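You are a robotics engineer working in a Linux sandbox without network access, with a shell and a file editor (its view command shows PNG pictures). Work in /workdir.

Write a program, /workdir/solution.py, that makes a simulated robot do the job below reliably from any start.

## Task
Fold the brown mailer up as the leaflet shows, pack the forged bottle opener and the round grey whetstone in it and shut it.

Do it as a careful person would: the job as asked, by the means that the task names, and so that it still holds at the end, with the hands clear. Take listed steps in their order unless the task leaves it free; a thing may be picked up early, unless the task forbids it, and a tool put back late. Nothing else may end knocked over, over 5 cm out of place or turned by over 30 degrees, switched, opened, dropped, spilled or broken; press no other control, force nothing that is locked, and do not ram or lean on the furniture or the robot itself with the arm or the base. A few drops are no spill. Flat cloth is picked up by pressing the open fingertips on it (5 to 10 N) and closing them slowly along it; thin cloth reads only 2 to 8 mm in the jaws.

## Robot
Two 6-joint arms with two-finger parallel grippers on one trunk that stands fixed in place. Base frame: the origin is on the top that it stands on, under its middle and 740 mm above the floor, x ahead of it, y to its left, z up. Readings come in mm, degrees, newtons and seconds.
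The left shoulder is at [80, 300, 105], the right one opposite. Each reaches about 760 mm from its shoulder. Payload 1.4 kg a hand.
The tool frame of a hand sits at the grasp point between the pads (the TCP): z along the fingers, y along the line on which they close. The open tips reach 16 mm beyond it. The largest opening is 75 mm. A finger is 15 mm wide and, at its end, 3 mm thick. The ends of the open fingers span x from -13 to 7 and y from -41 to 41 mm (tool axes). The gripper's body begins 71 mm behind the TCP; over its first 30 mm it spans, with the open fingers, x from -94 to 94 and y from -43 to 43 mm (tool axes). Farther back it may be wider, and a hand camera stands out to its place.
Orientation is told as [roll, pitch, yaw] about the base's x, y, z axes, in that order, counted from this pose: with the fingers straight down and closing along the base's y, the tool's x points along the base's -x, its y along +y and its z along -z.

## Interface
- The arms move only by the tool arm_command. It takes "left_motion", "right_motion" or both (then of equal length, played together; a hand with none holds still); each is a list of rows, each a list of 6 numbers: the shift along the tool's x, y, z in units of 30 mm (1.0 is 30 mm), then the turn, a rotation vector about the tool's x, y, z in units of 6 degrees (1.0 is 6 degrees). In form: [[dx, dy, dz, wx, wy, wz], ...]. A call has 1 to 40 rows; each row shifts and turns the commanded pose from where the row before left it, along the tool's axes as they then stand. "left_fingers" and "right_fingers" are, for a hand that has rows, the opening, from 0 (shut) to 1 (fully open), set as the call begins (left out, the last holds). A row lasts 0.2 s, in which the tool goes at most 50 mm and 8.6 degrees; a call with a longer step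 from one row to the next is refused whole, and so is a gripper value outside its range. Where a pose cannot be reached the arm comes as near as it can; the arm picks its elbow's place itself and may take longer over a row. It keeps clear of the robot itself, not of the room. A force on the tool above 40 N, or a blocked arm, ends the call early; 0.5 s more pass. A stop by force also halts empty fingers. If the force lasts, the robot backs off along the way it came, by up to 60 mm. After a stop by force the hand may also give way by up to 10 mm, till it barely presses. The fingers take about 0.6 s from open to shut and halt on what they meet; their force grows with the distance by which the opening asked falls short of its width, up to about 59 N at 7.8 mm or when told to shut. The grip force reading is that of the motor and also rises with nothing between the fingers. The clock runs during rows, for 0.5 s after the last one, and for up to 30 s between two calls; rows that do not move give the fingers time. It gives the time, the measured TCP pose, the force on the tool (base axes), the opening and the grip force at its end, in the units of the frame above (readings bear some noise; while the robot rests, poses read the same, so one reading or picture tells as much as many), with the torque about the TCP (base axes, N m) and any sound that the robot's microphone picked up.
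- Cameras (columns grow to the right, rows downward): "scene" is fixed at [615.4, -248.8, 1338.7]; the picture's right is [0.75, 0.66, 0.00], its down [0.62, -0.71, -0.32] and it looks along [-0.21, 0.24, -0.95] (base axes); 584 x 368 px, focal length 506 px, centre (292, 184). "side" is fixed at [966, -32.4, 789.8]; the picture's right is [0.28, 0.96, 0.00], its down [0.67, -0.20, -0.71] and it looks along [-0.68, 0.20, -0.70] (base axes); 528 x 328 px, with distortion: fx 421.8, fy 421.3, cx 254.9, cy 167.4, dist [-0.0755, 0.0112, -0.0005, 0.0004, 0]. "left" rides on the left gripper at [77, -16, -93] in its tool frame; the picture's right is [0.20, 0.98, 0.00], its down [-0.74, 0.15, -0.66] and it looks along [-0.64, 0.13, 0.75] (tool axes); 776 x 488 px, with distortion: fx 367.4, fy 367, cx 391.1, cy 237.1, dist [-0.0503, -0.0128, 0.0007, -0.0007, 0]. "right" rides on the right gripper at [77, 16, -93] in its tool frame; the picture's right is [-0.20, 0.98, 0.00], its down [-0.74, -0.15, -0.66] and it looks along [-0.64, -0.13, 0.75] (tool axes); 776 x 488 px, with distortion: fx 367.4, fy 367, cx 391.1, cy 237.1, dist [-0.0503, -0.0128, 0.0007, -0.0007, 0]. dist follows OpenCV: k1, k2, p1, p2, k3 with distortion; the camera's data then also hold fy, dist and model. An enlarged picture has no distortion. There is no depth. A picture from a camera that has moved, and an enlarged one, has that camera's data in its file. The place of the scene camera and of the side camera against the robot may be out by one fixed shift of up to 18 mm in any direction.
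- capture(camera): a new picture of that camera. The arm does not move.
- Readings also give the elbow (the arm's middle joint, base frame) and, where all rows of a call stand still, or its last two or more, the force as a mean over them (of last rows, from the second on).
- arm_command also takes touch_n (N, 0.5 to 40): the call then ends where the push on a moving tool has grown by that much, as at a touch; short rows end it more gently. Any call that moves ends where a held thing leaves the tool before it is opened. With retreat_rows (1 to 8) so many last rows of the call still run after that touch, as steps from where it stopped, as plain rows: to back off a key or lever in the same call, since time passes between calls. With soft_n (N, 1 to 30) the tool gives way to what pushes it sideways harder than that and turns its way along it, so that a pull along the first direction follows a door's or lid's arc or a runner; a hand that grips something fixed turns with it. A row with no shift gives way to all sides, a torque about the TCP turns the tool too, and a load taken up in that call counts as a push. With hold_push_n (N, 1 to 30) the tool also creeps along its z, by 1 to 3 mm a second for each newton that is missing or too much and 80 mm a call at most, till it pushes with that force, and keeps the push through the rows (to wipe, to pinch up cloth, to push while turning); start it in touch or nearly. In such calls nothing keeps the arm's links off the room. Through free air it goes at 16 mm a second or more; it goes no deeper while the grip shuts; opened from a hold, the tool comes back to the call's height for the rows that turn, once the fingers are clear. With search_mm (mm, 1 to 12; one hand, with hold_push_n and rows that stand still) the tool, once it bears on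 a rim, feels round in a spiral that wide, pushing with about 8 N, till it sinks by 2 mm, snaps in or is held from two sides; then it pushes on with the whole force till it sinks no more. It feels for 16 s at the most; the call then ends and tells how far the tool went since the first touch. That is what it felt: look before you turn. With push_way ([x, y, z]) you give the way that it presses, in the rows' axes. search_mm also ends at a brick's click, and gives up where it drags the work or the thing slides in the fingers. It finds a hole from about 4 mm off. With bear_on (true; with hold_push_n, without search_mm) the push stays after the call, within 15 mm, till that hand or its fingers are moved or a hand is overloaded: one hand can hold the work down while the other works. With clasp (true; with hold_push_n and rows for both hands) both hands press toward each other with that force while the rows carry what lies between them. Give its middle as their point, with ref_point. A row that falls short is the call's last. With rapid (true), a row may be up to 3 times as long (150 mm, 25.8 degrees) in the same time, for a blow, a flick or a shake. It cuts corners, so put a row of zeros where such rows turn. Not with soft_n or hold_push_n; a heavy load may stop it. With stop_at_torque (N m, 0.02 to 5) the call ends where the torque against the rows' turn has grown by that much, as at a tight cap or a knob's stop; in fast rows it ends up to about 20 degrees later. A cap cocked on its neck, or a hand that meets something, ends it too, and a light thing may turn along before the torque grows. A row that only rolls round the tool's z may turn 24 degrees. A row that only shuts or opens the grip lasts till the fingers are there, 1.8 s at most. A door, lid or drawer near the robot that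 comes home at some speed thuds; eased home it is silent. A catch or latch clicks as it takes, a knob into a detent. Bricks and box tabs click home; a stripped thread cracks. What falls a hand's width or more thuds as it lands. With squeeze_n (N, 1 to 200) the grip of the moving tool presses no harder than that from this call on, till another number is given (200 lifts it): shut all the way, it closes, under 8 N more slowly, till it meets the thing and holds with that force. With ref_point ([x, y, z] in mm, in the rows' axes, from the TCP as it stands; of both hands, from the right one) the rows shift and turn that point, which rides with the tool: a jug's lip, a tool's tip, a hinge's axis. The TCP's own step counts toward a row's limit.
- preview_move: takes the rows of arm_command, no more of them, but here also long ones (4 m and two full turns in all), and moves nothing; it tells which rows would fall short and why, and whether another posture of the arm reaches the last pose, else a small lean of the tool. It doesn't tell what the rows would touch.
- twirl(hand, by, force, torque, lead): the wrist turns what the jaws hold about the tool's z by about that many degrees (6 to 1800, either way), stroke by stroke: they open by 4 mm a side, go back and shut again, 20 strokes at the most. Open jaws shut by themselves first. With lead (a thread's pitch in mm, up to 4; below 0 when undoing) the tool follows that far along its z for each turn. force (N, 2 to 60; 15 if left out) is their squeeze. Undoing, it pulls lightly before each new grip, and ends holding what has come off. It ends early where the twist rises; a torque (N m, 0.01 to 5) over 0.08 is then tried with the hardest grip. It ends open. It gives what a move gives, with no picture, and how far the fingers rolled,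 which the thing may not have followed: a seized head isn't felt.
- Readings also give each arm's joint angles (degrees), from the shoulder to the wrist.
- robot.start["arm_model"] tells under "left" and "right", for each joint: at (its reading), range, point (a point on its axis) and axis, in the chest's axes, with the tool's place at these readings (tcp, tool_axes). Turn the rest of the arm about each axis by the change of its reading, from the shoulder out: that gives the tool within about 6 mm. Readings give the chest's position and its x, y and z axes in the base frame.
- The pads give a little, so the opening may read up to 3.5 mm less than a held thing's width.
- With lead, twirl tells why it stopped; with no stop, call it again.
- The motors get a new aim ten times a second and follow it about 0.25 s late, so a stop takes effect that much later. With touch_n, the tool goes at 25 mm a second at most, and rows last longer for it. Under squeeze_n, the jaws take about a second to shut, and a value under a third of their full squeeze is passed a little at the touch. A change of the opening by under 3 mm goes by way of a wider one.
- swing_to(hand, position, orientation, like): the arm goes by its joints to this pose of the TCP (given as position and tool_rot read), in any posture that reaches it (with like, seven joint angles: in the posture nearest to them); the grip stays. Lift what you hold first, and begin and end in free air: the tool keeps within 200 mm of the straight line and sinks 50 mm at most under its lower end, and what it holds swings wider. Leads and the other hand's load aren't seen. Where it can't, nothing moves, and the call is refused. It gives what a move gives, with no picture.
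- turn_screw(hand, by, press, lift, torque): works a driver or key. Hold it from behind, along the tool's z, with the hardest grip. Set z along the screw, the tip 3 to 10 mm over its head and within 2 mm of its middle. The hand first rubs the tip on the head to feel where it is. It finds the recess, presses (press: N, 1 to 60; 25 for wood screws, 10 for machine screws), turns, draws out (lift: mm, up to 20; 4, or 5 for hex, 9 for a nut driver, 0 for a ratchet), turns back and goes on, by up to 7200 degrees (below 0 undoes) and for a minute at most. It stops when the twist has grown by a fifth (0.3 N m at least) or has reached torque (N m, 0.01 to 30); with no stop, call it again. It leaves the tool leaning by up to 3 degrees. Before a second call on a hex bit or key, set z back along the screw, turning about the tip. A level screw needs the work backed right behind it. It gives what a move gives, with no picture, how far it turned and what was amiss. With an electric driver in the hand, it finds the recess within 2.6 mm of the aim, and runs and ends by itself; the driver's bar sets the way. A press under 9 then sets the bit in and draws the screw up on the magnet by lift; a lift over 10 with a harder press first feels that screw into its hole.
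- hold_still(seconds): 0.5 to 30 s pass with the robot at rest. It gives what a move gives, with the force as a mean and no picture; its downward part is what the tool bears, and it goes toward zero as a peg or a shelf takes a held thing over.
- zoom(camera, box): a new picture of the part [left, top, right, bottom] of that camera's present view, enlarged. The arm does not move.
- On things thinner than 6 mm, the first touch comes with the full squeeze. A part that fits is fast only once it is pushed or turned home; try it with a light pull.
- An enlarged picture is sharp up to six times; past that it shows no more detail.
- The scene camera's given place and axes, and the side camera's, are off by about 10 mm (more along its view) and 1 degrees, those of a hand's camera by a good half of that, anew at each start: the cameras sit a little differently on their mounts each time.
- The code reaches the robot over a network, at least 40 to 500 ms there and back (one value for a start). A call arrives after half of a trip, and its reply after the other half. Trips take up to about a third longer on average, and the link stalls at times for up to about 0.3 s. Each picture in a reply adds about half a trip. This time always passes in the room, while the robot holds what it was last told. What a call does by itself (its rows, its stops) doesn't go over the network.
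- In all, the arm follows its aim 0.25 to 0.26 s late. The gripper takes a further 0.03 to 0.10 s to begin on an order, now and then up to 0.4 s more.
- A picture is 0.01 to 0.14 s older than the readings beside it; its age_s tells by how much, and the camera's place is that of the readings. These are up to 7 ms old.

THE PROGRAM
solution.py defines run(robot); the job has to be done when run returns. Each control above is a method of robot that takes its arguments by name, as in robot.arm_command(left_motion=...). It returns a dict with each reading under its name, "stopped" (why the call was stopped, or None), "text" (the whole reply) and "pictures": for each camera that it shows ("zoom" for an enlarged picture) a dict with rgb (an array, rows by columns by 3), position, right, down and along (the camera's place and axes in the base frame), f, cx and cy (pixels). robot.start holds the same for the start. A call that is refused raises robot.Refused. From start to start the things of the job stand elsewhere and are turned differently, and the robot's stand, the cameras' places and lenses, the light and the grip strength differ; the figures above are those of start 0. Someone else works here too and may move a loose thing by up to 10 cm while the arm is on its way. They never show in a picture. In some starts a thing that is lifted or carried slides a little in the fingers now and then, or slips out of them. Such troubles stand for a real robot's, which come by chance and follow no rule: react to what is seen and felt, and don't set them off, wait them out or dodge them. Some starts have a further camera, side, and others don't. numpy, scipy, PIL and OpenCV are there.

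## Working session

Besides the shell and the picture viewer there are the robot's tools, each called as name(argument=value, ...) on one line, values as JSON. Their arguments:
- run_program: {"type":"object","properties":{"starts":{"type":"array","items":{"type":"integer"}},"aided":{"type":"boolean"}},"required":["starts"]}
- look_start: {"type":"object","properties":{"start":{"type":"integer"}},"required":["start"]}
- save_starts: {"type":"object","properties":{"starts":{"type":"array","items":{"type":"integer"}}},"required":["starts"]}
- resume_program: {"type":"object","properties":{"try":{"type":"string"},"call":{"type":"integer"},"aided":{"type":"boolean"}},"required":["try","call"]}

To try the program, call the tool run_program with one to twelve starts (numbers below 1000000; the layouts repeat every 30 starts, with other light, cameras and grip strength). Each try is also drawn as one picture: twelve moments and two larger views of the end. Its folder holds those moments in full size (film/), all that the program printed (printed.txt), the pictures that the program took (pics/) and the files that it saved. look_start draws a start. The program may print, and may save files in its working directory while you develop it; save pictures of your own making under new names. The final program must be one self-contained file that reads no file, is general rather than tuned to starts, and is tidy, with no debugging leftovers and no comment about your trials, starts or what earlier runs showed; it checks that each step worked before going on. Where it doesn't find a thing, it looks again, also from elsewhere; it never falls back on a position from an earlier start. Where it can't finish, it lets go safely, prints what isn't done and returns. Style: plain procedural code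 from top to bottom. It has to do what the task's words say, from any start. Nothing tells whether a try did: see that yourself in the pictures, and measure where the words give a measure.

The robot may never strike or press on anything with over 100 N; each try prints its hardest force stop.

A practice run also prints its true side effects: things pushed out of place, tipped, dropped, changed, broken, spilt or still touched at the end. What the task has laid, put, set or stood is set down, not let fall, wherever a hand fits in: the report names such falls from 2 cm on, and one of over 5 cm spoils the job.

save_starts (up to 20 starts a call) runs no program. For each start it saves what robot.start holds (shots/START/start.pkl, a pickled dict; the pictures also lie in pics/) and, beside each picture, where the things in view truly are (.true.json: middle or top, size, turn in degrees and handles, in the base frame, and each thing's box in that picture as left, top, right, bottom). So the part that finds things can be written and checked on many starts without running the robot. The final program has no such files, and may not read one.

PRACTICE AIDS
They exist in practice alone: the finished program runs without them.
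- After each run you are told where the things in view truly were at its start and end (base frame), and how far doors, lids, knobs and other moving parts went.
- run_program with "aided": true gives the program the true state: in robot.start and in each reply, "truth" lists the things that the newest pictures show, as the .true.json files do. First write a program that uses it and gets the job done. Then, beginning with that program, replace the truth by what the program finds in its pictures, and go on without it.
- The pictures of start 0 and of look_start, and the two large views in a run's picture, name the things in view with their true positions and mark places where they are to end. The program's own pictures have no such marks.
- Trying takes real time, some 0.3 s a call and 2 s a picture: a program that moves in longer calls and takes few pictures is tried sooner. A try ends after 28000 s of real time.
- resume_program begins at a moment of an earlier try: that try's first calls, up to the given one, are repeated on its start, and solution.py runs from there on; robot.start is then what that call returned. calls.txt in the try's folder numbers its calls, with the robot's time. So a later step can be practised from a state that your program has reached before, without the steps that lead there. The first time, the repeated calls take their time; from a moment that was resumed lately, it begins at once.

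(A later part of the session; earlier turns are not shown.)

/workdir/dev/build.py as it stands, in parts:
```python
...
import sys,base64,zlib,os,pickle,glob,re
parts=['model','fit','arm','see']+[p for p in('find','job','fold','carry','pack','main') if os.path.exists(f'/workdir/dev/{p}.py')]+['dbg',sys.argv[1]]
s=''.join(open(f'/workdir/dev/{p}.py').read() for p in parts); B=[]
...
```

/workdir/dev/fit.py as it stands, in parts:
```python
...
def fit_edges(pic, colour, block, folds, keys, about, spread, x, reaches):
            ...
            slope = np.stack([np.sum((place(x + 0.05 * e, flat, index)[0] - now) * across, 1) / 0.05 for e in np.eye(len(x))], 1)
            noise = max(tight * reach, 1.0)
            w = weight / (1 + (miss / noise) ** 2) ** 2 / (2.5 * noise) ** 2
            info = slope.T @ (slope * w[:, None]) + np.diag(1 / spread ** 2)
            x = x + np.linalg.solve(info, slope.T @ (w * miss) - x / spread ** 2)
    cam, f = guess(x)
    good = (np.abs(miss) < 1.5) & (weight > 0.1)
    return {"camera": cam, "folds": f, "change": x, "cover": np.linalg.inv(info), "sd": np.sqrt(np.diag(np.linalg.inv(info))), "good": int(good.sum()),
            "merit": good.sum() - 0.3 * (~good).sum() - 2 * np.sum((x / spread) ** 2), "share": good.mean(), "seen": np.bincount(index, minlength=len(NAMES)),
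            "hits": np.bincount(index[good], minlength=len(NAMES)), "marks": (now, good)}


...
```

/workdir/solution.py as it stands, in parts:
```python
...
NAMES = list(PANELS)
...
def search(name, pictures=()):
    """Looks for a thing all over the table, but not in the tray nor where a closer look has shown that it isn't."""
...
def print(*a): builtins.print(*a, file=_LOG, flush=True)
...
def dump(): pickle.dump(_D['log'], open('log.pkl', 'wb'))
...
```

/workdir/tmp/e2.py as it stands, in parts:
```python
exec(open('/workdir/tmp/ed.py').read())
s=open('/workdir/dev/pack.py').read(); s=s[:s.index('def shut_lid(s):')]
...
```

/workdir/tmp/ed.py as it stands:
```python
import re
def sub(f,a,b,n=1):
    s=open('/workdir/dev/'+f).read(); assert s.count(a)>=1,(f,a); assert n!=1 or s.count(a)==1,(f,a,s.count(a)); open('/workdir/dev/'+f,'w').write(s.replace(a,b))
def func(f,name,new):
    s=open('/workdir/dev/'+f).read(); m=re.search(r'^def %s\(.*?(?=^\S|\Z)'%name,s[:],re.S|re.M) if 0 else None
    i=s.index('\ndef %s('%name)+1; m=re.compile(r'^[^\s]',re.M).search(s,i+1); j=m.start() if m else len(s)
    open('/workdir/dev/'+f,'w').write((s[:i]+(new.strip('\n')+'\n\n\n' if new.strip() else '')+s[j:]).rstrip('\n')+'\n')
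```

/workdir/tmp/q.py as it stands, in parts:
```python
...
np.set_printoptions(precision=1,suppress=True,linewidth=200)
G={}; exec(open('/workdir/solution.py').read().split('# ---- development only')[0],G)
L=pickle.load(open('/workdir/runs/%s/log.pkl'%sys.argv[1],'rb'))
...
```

```bash
cd /workdir && cat dev/carry.py
```

```text
# For each thing: the jaws' opening round it, the widths at which they hold it, and half its length.
JAWS = {OPENER: (40, 11, 25), STONE: (75, 48, 59)}
EXTENT = {OPENER: 67, STONE: 28}


def foot(hand):
    return np.array([60.0, 300 * SIDE[hand]])


def bearing(way):
    return np.degrees(np.arctan2(way[1], way[0]))


def heading_to(degrees):
    return np.array([np.cos(np.radians(degrees)), np.sin(np.radians(degrees))])


def from_box(x, y):
    centre, frame = box_frame()
    return (centre + frame @ [x, y, 0])[:2]


def on_table(stance, up=0.0, push=0.0):
    """The waypoint of a stance: the fingertips' x, y, z in the base frame, the heading toward which the hand leans
    and has its camera, that lean, and its lean aside."""
    x, y, z, heading, tilt, side = stance
    toward = spin(UP, heading - state["belief"][2]) @ X
    return pose(to_box([x, y, z + up]), spin(toward, side) @ leaning(toward, tilt, toward), push=-push * UP)


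def across(hand, start, end):
    """Waypoints from one stance to another that keep clear of the arm's own foot."""
    ends = np.array([start, end], float)
    ends[:, :2] -= foot(hand)
    ends[:, 3] = [wrapped(stance[3] - bearing(-stance[:2])) for stance in ends]
    least, way = np.linalg.norm(ends[:, :2], axis=1).min(), []
    for t in np.linspace(0, 1, 7)[1:]:
        stance = ends[0] + t * (ends[1] - ends[0])
        stance[3] += bearing(-stance[:2])
        stance[:2] = foot(hand) + stance[:2] * max(1, min(least + 150 * min(t, 1 - t), 260) / np.linalg.norm(stance[:2]))
        way.append(on_table(stance))
    return way


def leaflet_room(places):
    """How far places are from the leaflet's stand."""
    x, y, yaw = state["leaflet"]
    local = (places - [x, y]) @ spin(UP, yaw)[:2, :2]
    return np.linalg.norm(np.maximum(np.abs(local - [0, 96]) - [210, 96], 0), axis=-1)


def body_room(hand, waypoint):
    """Roughly how far a hand keeps from the robot's post and feet and from the leaflet."""
    place, axes = forward(hand, solve(hand, waypoint)[0])
    corners = [[x, y, z] for x, half, z in ((0, 25, 16), (-50, 35, -35), (-94, 43, -80), (104, 25, -105), (-44, 35, -190)) for y in (-half, half)]
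    points = place + corners @ axes.T
    post = np.linalg.norm(points[:, :2] - [10, 0], axis=1) - np.where(points[:, 2] < 70, 62, 30)
    feet = [np.linalg.norm(np.maximum(np.abs(points[:, :2] - foot(h)) - [0, 45] * (points[:, 2:] < 50), 0), axis=1) - 75 for h in SIDE]
    return min(post.min(), np.min(feet), leaflet_room(points[:, :2]).min() - 15)


def way_is_clear(hand, waypoints):
    """Asks the robot whether the arm gets through these waypoints without meeting itself."""
    goals = [solve(hand, waypoint) for waypoint in waypoints]
    if min(room for _, _, room in goals) < 1:
        return False
    rows, (p, r), q = [], state["aim"][hand], state["goal"][hand]
    for goal, _, _ in goals:
        count = min(int(np.abs(goal - q).max() / 8) + 1, 40 // len(goals))
        for t in np.arange(1, count + 1) / count:
            p1, r1 = forward(hand, q + t * (goal - q))
            rows.append([float(v) for v in np.r_[r.T @ (p1 - p) / 30, turn_of(r.T @ r1) / 6]])
            p, r = p1, r1
        q = goal
    return "fall short" not in call("preview_move", **{hand + "_motion": rows})["text"]


def lookouts():
    """Pictures of the table from ever more places; the arms move only when one more is asked for."""
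    yield from map(picture, state["shift"])
    swing({hand: [ALOFT] for hand in SIDE}, dict.fromkeys(SIDE, 75))
    for hand in SIDE:
        for turn, roll in ((0, 105), (35, 105), (35, -105), (0, -105)):
            swing({hand: [np.add(ALOFT, [turn, 0, 0, 12, 0, roll])]})
            pictures = [picture(hand)] + [picture("scene")] * (turn > 0 and roll > 0)
            swing({hand: [ALOFT]})
            yield from pictures


def search(name, pictures=()):
    """Looks for a thing all over the table, but not in the tray nor where a closer look has shown that it isn't."""
    best = None, 0.5
    for pic in chain(pictures, lookouts()):
        pic = {**pic, "mask": pic["mask"].copy()}
        for place in state["not at"][name]:
            (u, v), depth = project(pic, [*place[:2], 8])
            if depth > 100:
                cv2.circle(pic["mask"], (int(u), int(v)), int(40 * pic["f"] / depth), 1, -1)
        tray, depth = project(pic, [[*from_box(x, y), z] for x, y, z in product((-110, 110), (-65, 65), (0, 110))])
        if state["locked"] and depth.min() > 30:
            cv2.fillConvexPoly(pic["mask"], cv2.convexHull(np.clip(tray, -3000, 3000).astype(np.int32)), 1)
        best = max(best, find_thing(name, pic, np.array([300.0, 0]), 720, 4.0), key=lambda match: match[1])
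        print("   search", name, best)
        if best[1] > 0.64:
            break
    if best[0] is None:
        raise Stuck("the %s is nowhere to be seen" % name)
    state["things"][name] = best[0]


def grasps(name, hand):
    """Ways to take a thing, the best first: hand, shift along the opener, turn against the thing, lean and lean aside."""
    x, y, yaw = state["things"][name]
    home, rated = bearing(foot(hand) - [x, y]) - yaw, []
    if name == STONE:
        ways = [(0, home + turn, 0) for turn in (0, -25, 25, -50, 50, -80, 80)]
    else:
        ways = product((8, -15, -35), (0, 180), (0, -10, 10, -20, 20, -30, 30))
    for (shift, turn, side), tilt in product(ways, (25, 17, 32, 8, 37, 42, 46, -4)):
        grasp = hand, shift, turn, tilt, side
        stations = [on_table(stance_for(state["things"][name], grasp), up) for up in (0, 25)]
        room = min(solve(hand, waypoint)[2] for waypoint in stations)
        if room > 2:
            cost = abs(tilt - 25) + 1.5 * abs(side) + abs(shift - 8) / 2 + abs(wrapped(turn - home)) / 20
            rated.append((cost - 2 * min(room, 10) - 1.5 * min(body_room(hand, stations[0]), 30), grasp))
    return [grasp for _, grasp in sorted(rated)]


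def effort(name, hand):
    """How ill a hand is suited to take a thing: far from it, with an unknown camera, or after missing."""
    distance = np.linalg.norm(foot(hand) - state["things"][name][:2])
    return distance / 100 + 40 * (hand not in state["calibrated"]) + 20 * state["misses"][hand]


def stance_for(thing, grasp):
    """The stance of a grasp on a thing that lies at (x, y, yaw)."""
    _, shift, turn, tilt, side = grasp
    place = thing[:2] + heading_to(thing[2]) * shift - heading_to(thing[2] + turn) * 4
    return np.r_[place, max(2, tilt - 37), thing[2] + turn, tilt, side]


def overlook(name, hand, stance, share):
    """A stance above another, drawn back by that share of what brings the whole thing into the camera's view."""
    heading = heading_to(stance[3])
    back = share * (EXTENT[name] - 26 + (state["things"][name][:2] - stance[:2]) @ heading)
    above = np.r_[stance[:2] + back * heading, 50, stance[3], min(stance[4], 17), stance[5]]
    for _ in range(30):
        if solve(hand, on_table(above))[2] > 4:
            return above
        above[:2] += 8 * unit(foot(hand) - above[:2])
    return stance + [0, 0, 23, 0, 0, 0]


def descent(stance, margin=0):
    """The way down to a stance, or one that is that much nearer to the robot's post."""
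    stance = np.r_[stance[:2] + margin * unit([10, 0] - stance[:2]), stance[2:]]
    return [on_table(stance, 20), on_table(stance)]


def gate(hand, z=96):
    """The stance beside the folded tray through which a hand comes and goes."""
    s = -SIDE[hand]
    return np.r_[from_box(230 * s, 48), z, state["belief"][2] + 90 - 100 * s, 22, 0]


def aside(s):
    """Where the hand on side s leaves the tray to the other."""
    return pose([255 * s, 15, 125], posed(s, 22, -4, 20))


def take(name, hands, tray):
    """Looks at a thing from near by, grips it and lifts it a little. Gives the grasp and the stance, or None."""
    for hand in hands:
        if tray:
            travel({hand: [on_table(gate(hand))]})
        grip(hand, JAWS[name][0] + 8, rest=0)
        for grasp, share in product(grasps(name, hand)[:25], (1, 0.5, 0)):
            stance = stance_for(state["things"][name], grasp)
            above = overlook(name, hand, stance, share)
            way = across(hand, gate(hand), above) if tray else [on_table(above)]
            if way_is_clear(hand, way + descent(stance, 6)):
                break
        else:
            continue
        print("   grasp", name, grasp, share)
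        travel({hand: way})
        expected = state["things"].pop(name)
        found, score = find_thing(name, picture(hand), expected[:2], 150, 2.0)
        print("   near", found, score, expected)
        if score < 0.45:
            state["not at"][name].append(expected)
        else:
            if name == STONE:
                found[2] = expected[2]
            elif score < 0.65 and abs(wrapped(found[2] - expected[2])) > 160:
                found[2] += 180
            state["things"][name] = found
            stance = stance_for(found, grasp)
            if np.linalg.norm(found[:2] - expected[:2]) < 55 and abs(wrapped(found[2] - expected[2])) < 25 and way_is_clear(hand, descent(stance, 4)):
                move(hand, descent(stance), JAWS[name][0], step=10)
                grip(hand, 0)
                if JAWS[name][1] < width(hand) < JAWS[name][2]:
                    state["carrying"] = name, hand
                    late = (from_box(*hand_pose(hand)[0][:2]) - stance[:2]) @ heading_to(found[2]) * (name == OPENER)
                    move(hand, [on_table(stance, 25)], step=10); say("lifted %.0f" % late, hand)
                    return (hand, grasp[1] + late, *grasp[2:]), stance + [0, 0, 25, 0, 0, 0]
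                state["misses"][hand] += 1
                grip(hand, JAWS[name][0])
                move(hand, [on_table(stance, 25), on_table(above)])
        travel({hand: way[-2::-1] + [on_table(gate(hand))]}) if tray else swing({hand: [ALOFT]})
        return None
    raise Stuck("the %s is out of reach" % name)


def set_down(name, hand, stance, up):
    """Lowers the thing in the hand till it rests, lets go and lifts the hand that far."""
    if width(hand) < JAWS[name][1]:
        raise Stuck("the %s slipped out of the fingers" % name)
    move(hand, [on_table(stance, 10), on_table(stance), on_table(stance, 0, 2)], step=9); say("down", hand)
    state["carrying"], state["things"][name][:2] = None, stance[:2]
    move(hand, [on_table(stance, 1)], width(hand) + 9, rest=2)
    move(hand, [on_table(stance, up)], step=15)


def ground_map(pictures):
    """Places on a grid, and how far each is from the table's edge and from whatever stands on the table."""
    cell, centre = 10.0, np.array([300.0, 0])
    seen = ground = 0
    for pic in pictures:
        colour, valid = from_above(pic, centre, 800, cell, 0)
        light, warmth = ground_of(colour, valid)
        seen = seen + valid.astype(np.float32)
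        ground = ground + (valid & (warmth > -0.05) & (warmth < 0.4) & (np.abs(light) < 0.4) & (colour[..., 1] > -0.05)).astype(np.float32)
    share = sum(weight * cv2.GaussianBlur(ground, (0, 0), blur) for weight, blur in ((1, 2), (0.05, 8)))
    share /= sum(weight * cv2.GaussianBlur(seen, (0, 0), blur) for weight, blur in ((1, 2), (0.05, 8))) + 0.002
    steps = np.arange(-800, 801, cell)
    grid = centre + np.stack(np.meshgrid(steps, steps), -1)
    free = share > 0.62
    for place in [[10, 0], *map(foot, SIDE), *state["things"].values(), state["belief"]]:
        free |= np.linalg.norm(grid - place[:2], axis=-1) < 65
    free |= leaflet_room(grid) < 40
    room = cv2.distanceTransform(free.astype(np.uint8), cv2.DIST_L2, 5) * cell
    labels = cv2.connectedComponents((room > 45).astype(np.uint8))[1]
    return grid, room * (labels == labels.flat[np.linalg.norm(grid - state["belief"][:2], axis=-1).argmin()])


def card_room(places):
    """How far places are from where the flat mailer lies, slides and turns."""
    start, end = state["belief"][:3], spot_for(state["belief"][2])
    rim = EDGES[1][::6] @ spin(UP, start[2])[:2, :2].T
    room = np.linalg.norm(places - TURNING_SPOT, axis=-1) - 250
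    for t in np.linspace(0, 1, 6):
        room = np.minimum(room, cKDTree(rim + start[:2] + t * (end - start)[:2]).query(places)[0])
    return room


def in_the_way(name):
    x, y, yaw = state["things"][name]
    return card_room(np.array([x, y]) + np.outer([-1, 0, 1], heading_to(yaw)) * (EXTENT[name] - 28)).min() < -5


def parking(name, hand, grid, room):
    """Places for a thing that is in the way, the best first, and the room that the best leaves. Where this hand
    has none, they are places at which the other hand can take the thing over."""
    def distance(place):
        return np.linalg.norm(grid - place[:2], axis=-1)

    other = state["things"][STONE if name == OPENER else OPENER]
    reach = distance(foot(hand))
    room = np.min([room - 70, distance(other) - 110, leaflet_room(grid) - 90, (reach - 200) / 2, 580 - reach, grid[..., 0] - 100], 0)
    clear = np.min([room, card_room(grid) - EXTENT[name], grid[..., 1] * SIDE[hand] - 80], 0)
    if clear.max() > -15:
        merit = np.minimum(clear, 45) - distance(state["things"][name]) / 40
    else:
        merit = np.min([room, 520 - distance(foot(hand) * [1, -1]), grid[..., 0] - 160], 0).clip(None, 15) - distance(state["things"][name]) / 10
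    return [grid.reshape(-1, 2)[i] for i in np.argsort(-merit, None)[:40:4]], clear.max()


def park(name):
    """Moves a thing out of the mailer's way."""
    places = {hand: parking(name, hand, *state["ground"]) for hand in SIDE}
    taken = take(name, sorted(SIDE, key=lambda hand: effort(name, hand) - np.clip(places[hand][1], -20, 15)), False)
    if taken:
        grasp, start = taken
        hand = grasp[0]
        for place, turn in ((place, turn) for place in places[hand][0] for turn in (0, 40, -40, 80, -80)):
            thing = np.r_[place, bearing(foot(hand if places[hand][1] > -15 else HAND[SIDE[hand]]) - place) + turn - grasp[2]]
            end = stance_for(thing, grasp)
            way = across(hand, start, end + [0, 0, 30, 0, 0, 0])
            if min(body_room(hand, waypoint) for waypoint in way[2:]) > 10 and way_is_clear(hand, way + [on_table(end)]):
                print("   park", thing, places[hand][1])
                state["things"][name] = thing
                move(hand, way, step=25)
                break
        else:
            end = start - [0, 0, 25, 0, 0, 0]
        set_down(name, hand, end, 35)
        swing({hand: [ALOFT]})


def survey():
    """Finds the flat mailer, the leaflet and the two things, and maps the table."""
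    first = {camera: picture(camera) for camera in state["shift"]}
    rise()
    best = None, 0.15
    for pic in chain(first.values(), lookouts()):
        best = max(best, find_mailer(pic, np.array([300.0, 0]), 520, range(0, 360, 5)), key=lambda match: match[1])
        print("   blank", best)
        if best[1] > 0.55:
            break
    if best[0] is None:
        raise Stuck("the mailer is nowhere to be seen")
    state["belief"][:3] = best[0]
    for hand, _ in best_spots():
        for point in good_spots(hand)[:3]:
            if hand not in state["calibrated"] and elbow_room(hand, point) > (0 if state["calibrated"] else -60):
                hover({hand: point})
                swing({hand: [ALOFT]})
    pictures = []
    for camera, shift in state["shift"].items():
        now = picture(camera)
        found, score = find_mailer(now, state["belief"][:2], 70, state["belief"][2] + np.arange(-4, 5, 2))
        error = np.r_[state["belief"][:2] - found[:2], 0] if score > 0.3 else np.zeros(3)
        shift += error
        pictures += [{**pic, "position": now["position"] + error} for pic in (now, first[camera])]
    found, score = max(map(find_leaflet, pictures), key=lambda match: match[1])
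    state["leaflet"] = found if score > 0.5 else np.array([9e3, 0, 0])
    print("   leaflet", found, score, state["shift"])
    for name in JAWS:
        search(name, pictures)
    state["ground"] = ground_map(pictures)


def clear_away(name):
    """Sets a thing aside if it lies where the mailer is to be slid and folded."""
    for _ in range(6):
        if name not in state["things"]:
            search(name)
        if not in_the_way(name):
            return
        park(name)
    raise Stuck("the %s is still in the way" % name)


def tray_room(hand, stance, opening):
    """How far a hand keeps from the open tray's walls and lid."""
    place, axes = on_table(stance)[:2]
    fingers = [np.linspace(part[:-1], part[1:], 4) for part in (finger_points(opening, side) for side in (-1, 1))]
    body = [[x, y, -71] for x in (-94, -40, 10) for y in (-43, 43)] + [[x, y - 16 * SIDE[hand], -86] for x in (70, 81, 92, 104) for y in (-17, 0, 17)]
    x, y, z = (place + (np.r_[np.reshape(fingers, (-1, 3)), body] - TIP) @ axes.T).T
    walls = np.maximum(np.abs(np.maximum(np.abs(x) - 95, np.abs(y) - 55)) - 5, z - 62)
    q = solve(hand, on_table(stance))[0]
    link = box_frame()[1].T @ about(2, -SIDE[hand] * np.radians(q[0])) @ about(1, np.radians(q[1:4].sum()))
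    motor = place - axes @ (TOOL + TIP) - 95 * link[:, 0]
    return min(walls.min(), np.min(53 + 0.06 * z - y), 20 + 0.06 * motor[2] - motor[1])


def stances_in_tray(name, grasp):
    """Ways to lay a thing in the tray, the best first. The opener lies askew along the front wall, the stone behind its tail."""
    hand, shift, turn, tilt, side = grasp
    if name == OPENER:
        state["ring side"] = ring = -SIDE[hand] * (-1 if turn else 1)
        spots = [(ring * x, y, 90 - ring * (90 - skew)) for x, y, skew in ((8, -14, 11), (8, -11, 13), (8, -7, 16), (8, -6, 11))]
    else:
        spots = [(-state["ring side"] * x, y, -90 - turn) for x, y in ((42, 16), (38, 12), (31, 8))]
    rated = []
    for rank, (x, y, yaw) in enumerate(spots):
        for lean, aside in product((5, 10, 15, 20, 25, 30), (-16, -8, 0, 8, 16)):
            stance = stance_for(np.r_[from_box(x, y), state["belief"][2] + yaw], (hand, shift, turn, lean, aside))
            stance[2] = CARD + max(2, tilt - 37) + np.radians(abs(lean - tilt)) * (EXTENT[name] - 10) * 0.7
            if min(solve(hand, on_table(stance, up))[2] for up in (0, 96 - stance[2])) > 2:
                room = tray_room(hand, stance, width(hand) + 9)
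                rated.append((4 * rank + abs(lean - tilt) + abs(aside - side) - 4 * min(room, 5), room, *stance))
    print("   tray", np.array(sorted(rated)[:2]))
    return [np.array(row[2:]) for row in sorted(rated)]


def carry_in(name, grasp, start):
    """Carries a thing low over the table, lifts it over the side wall and lays it in the tray."""
    hand, s = grasp[0], -SIDE[grasp[0]]
    low = np.r_[gate(hand, start[2] + 5)[:4], min(grasp[3], 30), 0]
    move(hand, across(hand, start, low) + [on_table(gate(hand))], step=25); say("gate", hand)
    doubt(3, 1.5)
    look(hand, {"back": 3, "front": 3})
    for end in stances_in_tray(name, grasp)[:12]:
        height = 96 + 1.5 * max(abs(lean - grasp[3]) for lean in (end[4], gate(hand)[4])) * EXTENT[name] / 67
        over = np.r_[end[:2] - 14 * box_frame()[1][:2, 1] * (name == STONE), height, end[3:]]
        side = np.r_[from_box(130 * s, -18), height, over[3] + wrapped(gate(hand)[3] - over[3]) / 4, over[4:]]
        way = [on_table(stance) for stance in (gate(hand, height), side, over)]
        if way_is_clear(hand, way + [on_table(end)]):
            break
    else:
        raise Stuck("the %s cannot be brought into the tray" % name)
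    move(hand, way, step=18); say("over", hand); shot("over")
    end[:2] += np.clip(over[:2] - from_box(*hand_pose(hand)[0][:2]), -10, 10) * 0.7
    move(hand, [on_table(end, 45)], step=15); say("in", hand)
    set_down(name, hand, end, 45); shot("down")
    move(hand, way[::-1], step=25)
    travel({hand: [aside(s)]})
    before = state["belief"][:2].copy()
    doubt(3, 1.5)
    see(hand, {"back": 3, "lid": 3})
    if np.linalg.norm(state["belief"][:2] - before) > 20:
        raise Stuck("the tray was pushed aside")


def pack(name):
    travel({HAND[s]: [aside(s)] for s in HAND})
    for _ in range(6):
        if name not in state["things"]:
            search(name)
        place = state["things"][name][:2]
        if np.all(np.abs(to_box([*place, 0])[:2]) < [80, 45]):
            return
        taken = take(name, sorted(SIDE, key=lambda hand: effort(name, hand)), True)
        if taken:
            carry_in(name, *taken)
    raise Stuck("the %s could not be picked up" % name)
```

```bash
cd /workdir && cat dev/pack.py dev/main.py; python3 dev/build.py e30; python3 -m pyflakes solution.py 2>&1 | head -20
```

```text
def beside(s):
    """Where the hand on side s sees the whole open mailer."""
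    return pose([185 * s, -15, 150], posed(s, 38, -8, 55))


def steady(s):
    """The hand on side s presses two fingertips on its side wall."""
    hold(s, [94 * s, -24, 65], posed(s, 54, 0, 0), 14, up=45, opening=32)


def crease_tuck(s):
    """Pinches the tuck and bends it forward, then sweeps it on toward the lid with a fingertip."""
    hand = HAND[s]

    def held(folds, away=0.0):
        place, panel = on_panel("tuck", folds, 45 * s, 233, -CARD / 2)
        axes = pointing(panel @ [-s, -1, 0], panel @ [s, -1, 0])
        return pose(place - away * axes[:, 2], axes)

    def behind(angle, off, back, lid, push):
        place, panel = on_panel("tuck", {"lid": lid, "tuck": angle}, 35 * s, 255, off)
        return pose(place, posed(s, 37, back, 17), push=push * panel[:, 2])

    steady(-s)
    move(hand, [pose([170 * s, -10, 170], posed(s, 45, -15, 20)), pose([125 * s, 5, 215], posed(s, 48, -15, 10))], 34, step=25, turn=8)
    doubt(2, 1)
    see(hand, {"back": 3, "lid": 3, "tuck": 3}); say("over", hand)
    move(hand, [held({}, 62), held({})], step=12); say("astride", hand); shot("astride", (500, -200, 300), (0, 0, 120))
    grip(hand, 0, 25)
    state["folds"]["back"] = 91
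    move(hand, [held({"lid": 6, "tuck": a}) for a in np.linspace(fold("tuck"), 80, 6)], turn=5, rest=12); say("bent", hand); shot("bent", (500, -200, 300), (0, 0, 120))
    move(hand, [held({"lid": 3, "tuck": a}) for a in (60, 42)])
    grip(hand, 24)
    move(hand, [held({"lid": 3, "tuck": 42}, 65)], step=15)
    state["folds"].update(tuck=42, lid=0, back=88)
    move(hand, [behind(40, 45, 0, 3, 0)], 0)
    look(hand, {"back": 3, "lid": 4, "tuck": 8}); say("above", hand); shot("above", (500, -200, 300), (0, 0, 120))
    state["folds"]["back"] = 91
    for row in ((40, 14, 0, 3, 0), (40, 3, 0, 3, 0.5), (55, 3, -2, 12, 1.5), (70, 3, -5, 17, 2.5), (85, 3, -11, 16, 3), (100, 3, -18, 12, 3.5), (115, 3, -22, 6, 3.5), (128, 3, -25, 0, 3.5)):
        move(hand, [behind(*row)], step=8); say("swept %d" % row[0], hand)
    call("hold_still", seconds=5); say("dwelt", hand); shot("dwelt", (500, -200, 300), (0, 0, 120))
    place, axes = hand_pose(hand)
    move(hand, [pose(place - 60 * axes[:, 2], axes), pose([125 * s, -10, 205], posed(s, 45, -10, 20))], step=12)
    state["folds"].update(tuck=68, back=90); say("off", hand)
    withdraw(-s, [-20 * s, 0, 25], beside(-s), end=False)
    doubt(3, 1.5)
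    confirm(HAND[-s], "tuck", 58, {"back": 3, "lid": 4}); say("tuck", hand)


def crease_wings():
    """Each hand pinches a wing of the lid. In turn, one holds the lid while the other bends its wing past square."""
    def held(s, angle, away=0.0, up=3.0):
        name = "wing" + TAG[s]
        place, panel = on_panel(name, {name: angle}, 120 * s, 173, -CARD / 2)
        axes = pointing(panel @ [-0.65 * s, -1, 0], panel @ X * s)
        return pose(place - away * axes[:, 2] + up * UP, axes)

    both({HAND[s]: [pose([190 * s, -5, 150], posed(s, 32, -8, 50))] for s in HAND}, step=25, turn=8, fingers=dict.fromkeys(SIDE, 40))
    doubt(3, 1.5)
    for s in HAND:
        see(HAND[s], {"back": 3, "lid": 4, "wing" + TAG[s]: 4})
    rest = {s: fold("wing" + TAG[s]) for s in HAND}
    both({HAND[s]: [held(s, rest[s], 55), held(s, rest[s], up=0)] for s in HAND}, step=14); say("astride", *SIDE); shot("astride", (500, -200, 300), (0, 0, 120))
    both(dict.fromkeys(SIDE, []), fingers=dict.fromkeys(SIDE, 0), rest=2, squeeze_n=30); say("gripped", *SIDE)
    both({HAND[s]: [held(s, rest[s])] for s in HAND})
    for s in HAND:
        move(HAND[s], [held(s, a) for a in np.linspace(rest[s], 104, 8)], turn=6, rest=15); say("bent", *SIDE); shot("bent", (500, -200, 300), (0, 0, 120))
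        move(HAND[s], [held(s, a) for a in (90, 70, 50, 40)])
    both({HAND[s]: [held(s, 50)] for s in HAND}, fingers=dict.fromkeys(SIDE, 26), rest=2, squeeze_n=200)
    both({HAND[s]: [held(s, 50, 50), pose([180 * s, -15, 150], posed(s, 38, -8, 55))] for s in HAND}, step=18)
    state["folds"].update({"wing+": 46, "wing-": 46})
    doubt(3, 1.5)
    for s in HAND:
        confirm(HAND[s], "wing" + TAG[s], 28, {"back": 3, "lid": 4})
    say("wings")


def fold_wing(s):
    """Sweeps a creased wing nearly flat onto the lid, so that it stays square to it."""
    hand, name = HAND[s], "wing" + TAG[s]
    stance = [(55, 2, 48, 125, 6), (52, -16, 38, 125, 5), (45, -38, 18, 125, -1), (42, -48, 10, 125, -4), (42, -55, 5, 125, -6)]

    def behind(angle, off=3.0, push=0.0, shift=(0, 0, 0)):
        *lean, at, lid = [np.interp(angle, (40, 80, 120, 145, 165), values) for values in zip(*stance)]
        place, panel = on_panel(name, {name: angle, "lid": lid}, s * at, 170, off)
        return pose(place + np.array(shift) * [s, 1, 1], posed(s, *lean), push=push * panel[:, 2])

    grasp_wall(-s, 88)
    move(HAND[-s], [on_wall(-s, press=12)])
    move(hand, [beside(s)], 0, step=25, turn=8)
    see(hand, {"back": 2, "lid": 4, name: 4}); say("beside", hand)
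    first = min(fold(name) - 10, 55)
    move(hand, [behind(first, 12, 0, (30, 0, 8)), behind(first, 12)], step=15); say("behind", hand)
    for a in (first, 65, 80, 100, 120, 135, 150, 162):
        move(hand, [behind(a, 3, 1 + a / 160)], step=10)
    call("hold_still", seconds=8); say("dwelt", hand)
    move(hand, [behind(a, 4) for a in (150, 125, 100)] + [behind(80, 10), behind(75, 14, 0, (30, -5, 0))], step=14)
    move(hand, [beside(s)], step=25, turn=8)
    state["folds"][name] = 90
    confirm(hand, name, 75, {"lid": 6}); say("wing", hand)
    let_go_wall(-s)
    move(HAND[-s], [beside(-s)], step=25, turn=8)


def astride(s, lid, tuck, force=0.0, up=0.0):
    """The hand on side s with one fingertip on the lid and one on the tuck, close to their crease."""
    folds = {"lid": lid, "tuck": tuck}
    rear, front = on_panel("lid", folds, 0, 201.3)[0], on_panel("tuck", folds, 0, 227.3)[0]
    lean = np.clip(np.degrees(np.arctan2(*(rear - front)[:0:-1])), -8, 20)
    axes, opening = spin(X, lean) @ posed(s, 28, 0, 0), np.linalg.norm(rear - front)
    return pose(front + up * UP, axes, TIP - Y * np.sign(axes[1, 1]) * opening / 2, -force * UP)


def on_lid(s, angle, lean, opening, force=2.2, up=0.0, pinch=0.0):
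    """The hand on side s with its rear fingertip on the lid."""
    axes, place = spin(X, lean) @ posed(s, 30, 0, 0), on_panel("lid", {"lid": angle}, 0, 181.3)[0]
    return pose(place + up * UP, axes, TIP + Y * np.sign(axes[1, 1]) * opening / 2, pinch * Y - force * UP)


def tuck_in(s):
    """Presses the lid down by its crease and pinches the tuck in behind the front wall, while the other hand backs the tray."""
    hand, helper = HAND[s], HAND[-s]

    def backing(force=0.0, off=0.0):
        return pose([5 * s, 59 + off, 42], posed(-s, 50, 8, 12), push=-force * Y)

    lid, tuck = fold("lid"), fold("tuck"); say("over", hand)
    move(hand, [astride(s, lid, tuck, 0, up) for up in (25, 6)], step=12); shot("astride", (500, -200, 300), (0, 0, 100))
    state["folds"]["back"] = 90
    for angle in np.linspace(lid, 50, 6):
        move(hand, [astride(s, angle, tuck + 8, 2.5)], step=6)
    way = [pose([-190 * s, 70, 110], posed(-s, 45, 0, 25)), pose([-90 * s, 85, 60], backing()[1]), backing(0, 14)]; say("half", hand)
    move(helper, way, 0, step=25, turn=8)
    move(helper, [backing()], step=5); say("backed", helper)
    move(hand, [on_lid(s, 50, -6, 72, up=8)], 72, rest=1)
    move(hand, [on_lid(s, 50, -6, 72)], step=5); say("wide", hand); shot("wide", (500, -200, 300), (0, 0, 100))
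    for t in (0.3, 0.5, 0.7, 0.85, 1):
        ways = {hand: [on_lid(s, 50, 26 * t - 6, 72 - 42 * t, pinch=1.5 * t)], helper: [backing(1.5 * t)]}
        both(ways, fingers={hand: 72 - 42 * t}, rest=1, squeeze_n=15); say("pinch", hand)
    for angle, lean, force in ((58, 20, 2.8), (65, 20, 3.4), (71, 18, 4), (76, 13, 4)):
        move(hand, [on_lid(s, angle, lean, 30, force, pinch=1.5)], step=5); say("lid %d" % angle, hand)
    for angle, lean, opening, pinch in ((77, 10, 37, 1), (78, 7, 44, 0.5), (79, 6, 52, 0), (80, 6, 61, 0), (80, 8, 70, 0)):
        ways = {hand: [on_lid(s, angle, lean, opening, 4, pinch=pinch)], helper: [backing(pinch)]}
        both(ways, fingers={hand: opening}, rest=1); say("opened", hand)
    move(helper, way[::-1] + [beside(-s)], step=25, turn=8)


def shut_lid(s):
    """Brings the tuck in behind the front wall, pushes the lid home and sees from both sides that it stays shut."""
    hand = HAND[s]
    both({hand: [pose([90 * s, 10, 205], posed(s, 36, -5, 0))], HAND[-s]: [beside(-s)]}, step=25, turn=8, fingers={hand: 22})
    doubt(3, 1.5)
    see(HAND[-s], {"back": 3, "lid": 4, "tuck": 6})
    if fold("lid") < 68:
        see(hand, {"back": 3, "lid": 4, "tuck": 6})
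        tuck_in(s)
    else:
        move(hand, [on_lid(s, fold("lid"), 12, 70, 0, up) for up in (40, 6)], 70, step=12)
    for angle, force in ((85, 4), (90, 4), (90, 8)):
        move(hand, [on_lid(s, angle, 12, 70, force)], step=5); say("lid %d %d" % (angle, force), hand)
    state["folds"].update(lid=90, tuck=90)
    call("hold_still", seconds=10); shot("shut", (500, -200, 300), (0, 0, 100))
    withdraw(s, [10 * s, 0, 60], beside(s))
    move(HAND[-s], [porch(-s)], step=25, turn=8)
    call("hold_still", seconds=10)
    doubt(4, 2)
    angles = [fold("lid") for watcher in SIDE if look(watcher, {"lid": UNSURE}, share=0.55)]; say("free", hand)
    if min(angles, default=0) < 85:
        raise Stuck("the lid does not look shut")


def centre_tray():
    grasp_wall(-1, 88)
    let_go_wall(-1)
    move("left", [porch(-1)], step=25, turn=8)


def let_go():
    """Sets down what is carried, opens the fingers, draws the hands back along them and raises the arms."""
    if state["carrying"]:
        (name, hand), state["carrying"] = state["carrying"], None
        place, axes = hand_pose(hand)
        state["things"][name][:2] = from_box(*place[:2])
        if width(hand) > JAWS[name][1]:
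            with suppress(Stuck):
                move(hand, [pose([*place[:2], 0], axes)], step=5, touch_n=10)
    for s, hand in HAND.items():
        place, axes = hand_pose(hand)
        with suppress(Stuck):
            move(hand, [pose(place, axes)])
        with suppress(Stuck):
            grip(hand, width(hand) + 14)
            if place[2] < 230:
                move(hand, [pose(place - 60 * axes[:, 2] + up * UP, axes) for up in (0, 25)], step=15)
        with suppress(Stuck):
            if fold("back") > 30 and np.linalg.norm(place[:2]) < 230:
                move(hand, [aside(s)], step=25, turn=8)
    swing({hand: [ALOFT] for hand in SIDE}, dict.fromkeys(SIDE, 40))


def spring_back():
    """Walls that are not locked open again once they are let go."""
    limits = {} if state["locked"] else {"front": 74, "back": 72}
    for s in HAND.keys() - state["locked"]:
        limits.update({name + TAG[s]: most for name, most in (("outer", 52), ("top", 48), ("front ear", 82), ("back ear", 82))})
    state["folds"].update({name: most for name, most in limits.items() if fold(name) > most})


def find_again(unsure):
    """Finds the mailer anew from above, and with the hands' cameras how these panels stand."""
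    for camera in state["shift"]:
        found, score = find_mailer(picture(camera), state["belief"][:2], 180, state["belief"][2] + np.arange(-42, 43, 3))
        print("   again", camera, found, score)
        if score > 0.25:
            state["belief"][:3] = found
            break
    doubt(10, 4)
    if state["folds"]:
        view = beside if len(state["locked"]) == 2 and fold("lid") < 30 else porch
        travel({HAND[s]: [aside(s), view(s)] for s in HAND})
        loose = {"front": 9, "back": 9, **dict.fromkeys(unsure, UNSURE)}
        if not any([look(hand, loose, WIDE) for hand in SIDE]):
            raise Stuck("the mailer does not look as it should")


def attempt(step, arguments, unsure):
    """Does a step. Where it goes wrong, frees the hands, takes a new look and tries again."""
    for again in range(4):
        try:
            if again:
                find_again(unsure)
            step(*arguments)
            return True
        except Stuck as trouble:
            print("Trouble: %s." % trouble); say("RETRY")
            with suppress(Stuck):
                let_go()
            spring_back()
    return False


# What is done, by which function with which arguments, and the panels that it folds.
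STEPS = [
    ("find the things", survey, [], []),
    ("set the bottle opener aside", clear_away, [OPENER], []),
    ("set the whetstone aside", clear_away, [STONE], []),
    ("slide the mailer into place", place_mailer, [], []),
    ("lift the front wall", prise, [], ["front"]),
    ("raise the front and back walls", raise_walls, [], ["back", "front"]),
    ("turn the right ears in", fold_ears, [1], ["front ear+", "back ear+"]),
    ("turn the left ears in", fold_ears, [-1], ["front ear-", "back ear-"]),
    ("lock the right side wall", close_side, [1], ["outer+", "top+", "inner+"]),
    ("lock the left side wall", close_side, [-1], ["outer-", "top-", "inner-"]),
    ("set the tray straight", centre_tray, [], []),
    ("pack the bottle opener", pack, [OPENER], []),
    ("pack the whetstone", pack, [STONE], []),
    ("crease the lid's wings", crease_wings, [], ["wing+", "wing-"]),
    ("fold the right wing in", fold_wing, [1], ["wing+"]),
    ("fold the left wing in", fold_wing, [-1], ["wing-"]),
    ("fold the tuck", crease_tuck, [1], ["tuck"]),
    ("shut the lid", shut_lid, [1], ["lid", "tuck"]),
]


def run(robot):
    begin(robot)
    for i, (_, *step) in enumerate(STEPS):
        if not attempt(*step):
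            print("Not done: %s." % "; ".join(text for text, *_ in STEPS[i:]))
            return
    with suppress(Stuck):
        travel({HAND[s]: [aside(s)] for s in HAND})
    print("The mailer is folded, packed and shut.")
python3.13: No module named pyflakes
```

```bash
cd /workdir && cat > dev/tidy.py <<'EOF'
"""tidy.py [OUT]: assembles the final program, without the development statements"""
import ast,sys,re,collections
s=''.join(open(f'/workdir/dev/{p}.py').read() for p in ('head','model','fit','arm','see','find','job','fold','carry','pack','main'))
def dev(n):
    if not(isinstance(n,ast.Expr) and isinstance(n.value,ast.Call) and isinstance(n.value.func,ast.Name)): return False
    f=n.value.func.id
    return f in('say','shot','mark','fine') or f=='print' and isinstance(n.value.args[0],ast.Constant) and n.value.args[0].value.startswith('  ')
L=s.split('\n')
for n in sorted((n for n in ast.walk(ast.parse(s)) if dev(n)),key=lambda n:(-n.lineno,-n.col_offset)):
    assert n.lineno==n.end_lineno
    l=L[n.lineno-1]; a,b=l[:n.col_offset],l[n.end_col_offset:]
    if a.endswith('; '): l=a[:-2]+b
    elif b.startswith('; '): l=a+b[2:]
    else: assert not(a+b).strip(); l=None
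    L[n.lineno-1]=l
s='\n'.join(l for l in L if l is not None)
s=re.sub(r', "marks": \(now, good\)','',s); s=re.sub(r' "sd": np.sqrt\(np.diag\(np.linalg.inv\(info\)\)\),','',s)
exec(open('/workdir/dev/wrap.py').read())
t=ast.dump(ast.parse(s)); s=wrap(s); assert ast.dump(ast.parse(s))==t
open(sys.argv[1] if sys.argv[1:] else '/workdir/solution.py','w').write(s)
T=ast.parse(s); used=collections.Counter(n.id for n in ast.walk(T) if isinstance(n,ast.Name) and isinstance(n.ctx,ast.Load))
top=[n.name for n in T.body if isinstance(n,(ast.FunctionDef,ast.ClassDef))]+[m.id for n in T.body if isinstance(n,ast.Assign) for t in n.targets for m in ast.walk(t) if isinstance(m,ast.Name)]
print('unused top:',[n for n in top if not used[n] and n!='run'],'twice:',[n for n,c in collections.Counter(top).items() if c>1])
import builtins,symtable
known=set(top)|set(dir(builtins))|{(a.asname or a.name) for n in T.body if isinstance(n,(ast.Import,ast.ImportFrom)) for a in n.names}|{m.id for n in T.body if isinstance(n,ast.For) for m in ast.walk(n) if isinstance(m,ast.Name) and isinstance(m.ctx,ast.Store)}
def walk(t):
    for y in t.get_symbols():
        if y.is_global() and y.get_name() not in known: print('undefined',t.get_name(),y.get_name())
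    for c in t.get_children(): walk(c)
walk(symtable.symtable(s,'x','exec'))
for f in ast.walk(T):
    if isinstance(f,ast.FunctionDef):
        ld={n.id for n in ast.walk(f) if isinstance(n,ast.Name) and isinstance(n.ctx,ast.Load)}
        st={n.id for n in ast.walk(f) if isinstance(n,ast.Name) and isinstance(n.ctx,ast.Store)}|{a.arg for a in f.args.args}
        if st-ld-{'_'}: print('unused in',f.name,st-ld-{'_'})
print(len(s.split('\n')),'lines; longest',max(map(len,s.split('\n'))),'; semicolons',[i+1 for i,l in enumerate(s.split('\n')) if re.search(r'\); \w',l) and '"""' not in l and '#' not in l])
EOF
cat > dev/head.py <<'EOF'
"""Folds the mailer, packs the bottle opener and the whetstone in it and shuts it.

A model of the mailer's cut is fitted to the hand cameras' pictures before each touch. That gives the mailer's
place, the angles of its folds and the errors of the arms' readings. Lengths are in mm and angles in degrees;
most waypoints are given in the box's frame, and s is +1 for the right hand's side and -1 for the left's.
"""
EOF
cat > dev/wrap.py <<'EOF'
def wrap(s,limit=120):
    """breaks long lines inside brackets, at the shallowest comma or operator"""
    import tokenize,io
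    for _ in range(600):
        L=s.split('\n'); stack=[]; cands={}
        toks=list(tokenize.generate_tokens(io.StringIO(s).readline))
        for i,t in enumerate(toks):
            row,col=t.start
            if t.type==tokenize.OP and t.string in '([{': stack.append(t.end[1]); continue
            if t.type==tokenize.OP and t.string in ')]}': stack.pop(); continue
            if not stack or len(L[row-1])<=limit or toks[i+1].start[0]!=row or toks[i+1].type==tokenize.NL: continue
            if t.string==',' and t.type==tokenize.OP and L[row-1][t.end[1]]==' ': cands.setdefault(row,[]).append((len(stack),1,t.end[1],stack[-1]))
            elif toks[i-1].end[0]==row and toks[i-1].type!=tokenize.NL and L[row-1][col-1]==' ' and L[row-1][:col].strip():
                k={'for':0,'if':0.2,'else':0.2,'and':1.3,'or':1.3,'+':1.6,'-':1.6,'%':1.6}.get(t.string)
                if k is not None and L[row-1][t.end[1]]==' ': cands.setdefault(row,[]).append((len(stack),k,col-1,stack[-1]))
        for row in sorted(cands):
            l=L[row-1]; ind=len(l)-len(l.lstrip())
            ok=[c for c in cands[row] if c[2]<=limit and c[2]-c[3]>4]
            if not ok: continue
            c=min(ok,key=lambda c:(2*c[0]+c[1]+3.1*(c[3]+len(l)-c[2]-1>limit),-c[2]))
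            L[row-1]=l[:c[2]]+'\n'+' '*c[3]+l[c[2]+1:]
            s='\n'.join(L); break
        else: return s
    return s
EOF
python3 - <<'EOF'
exec(open('/workdir/tmp/ed.py').read())
sub('fit.py',''' "seen": np.bincount(index, minlength=len(NAMES)),
            "hits": np.bincount(index[good], minlength=len(NAMES)), "marks"''',''' "marks"''')
EOF
python3 dev/tidy.py tmp/final.py; awk 'length>120' tmp/final.py | cut -c1-170 | head -70; grep -n '"hits"\|"seen"' dev/*.py | cut -c1-80
```

```text
unused top: ['rays'] twice: []
undefined top sy
undefined top a
unused in survey {'shift'}
2119 lines; longest 139 ; semicolons []
    """Draws the model onto the nearest edges; x holds the camera's turn and shift and the changes of the named folds."""
    """Fits a camera (given in the box's frame) and the loose folds {name: spread} to a picture, from several first guesses."""
    """A thing's place and turn near a place, and how well it fits: the opener is dark, the stone bluer than the table."""
    """The middle of the leaflet's lower edge, its turn, and how well it fits: rows of drawings on pale paper that leans back."""
# The mailer's place (x, y, yaw) while it is flat and once its walls are up, and where its middle stays while it is turned.
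    """Tool axes of the hand on side s, leaning outward and toward the lid; its camera is outward (0) or in front (90)."""
    """One hand tips the mailer, so that the other gets a finger under the side flap and raises it. Gives the way over the top."""
    """Ways to take a thing, the best first: hand, shift along the opener, turn against the thing, lean and lean aside."""
                                                                                                                  descent(stance, 4)):
        ground = ground + (valid & (warmth > -0.05) & (warmth < 0.4) & (np.abs(light) < 0.4) & (colour[..., 1] > -0.05)).astype(np.float32)
    """Ways to lay a thing in the tray, the best first. The opener lies askew along the front wall, the stone behind its tail."""
    """Presses the lid down by its crease and pinches the tuck in behind the front wall, while the other hand backs the tray."""
dev/fit_old.py:99:            "share": good.mean(), "seen": np.bincount(index, m
dev/fit_old.py:100:            "hits": np.bincount(index[good], minlength=len(NA
```

```bash
cd /workdir && python3 dev/build.py e30 && mkdir -p bak/068 && cp dev/*.py bak/068/ && python3 -c "import ast;ast.parse(open('solution.py').read())"
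```

```text
(no output)
```

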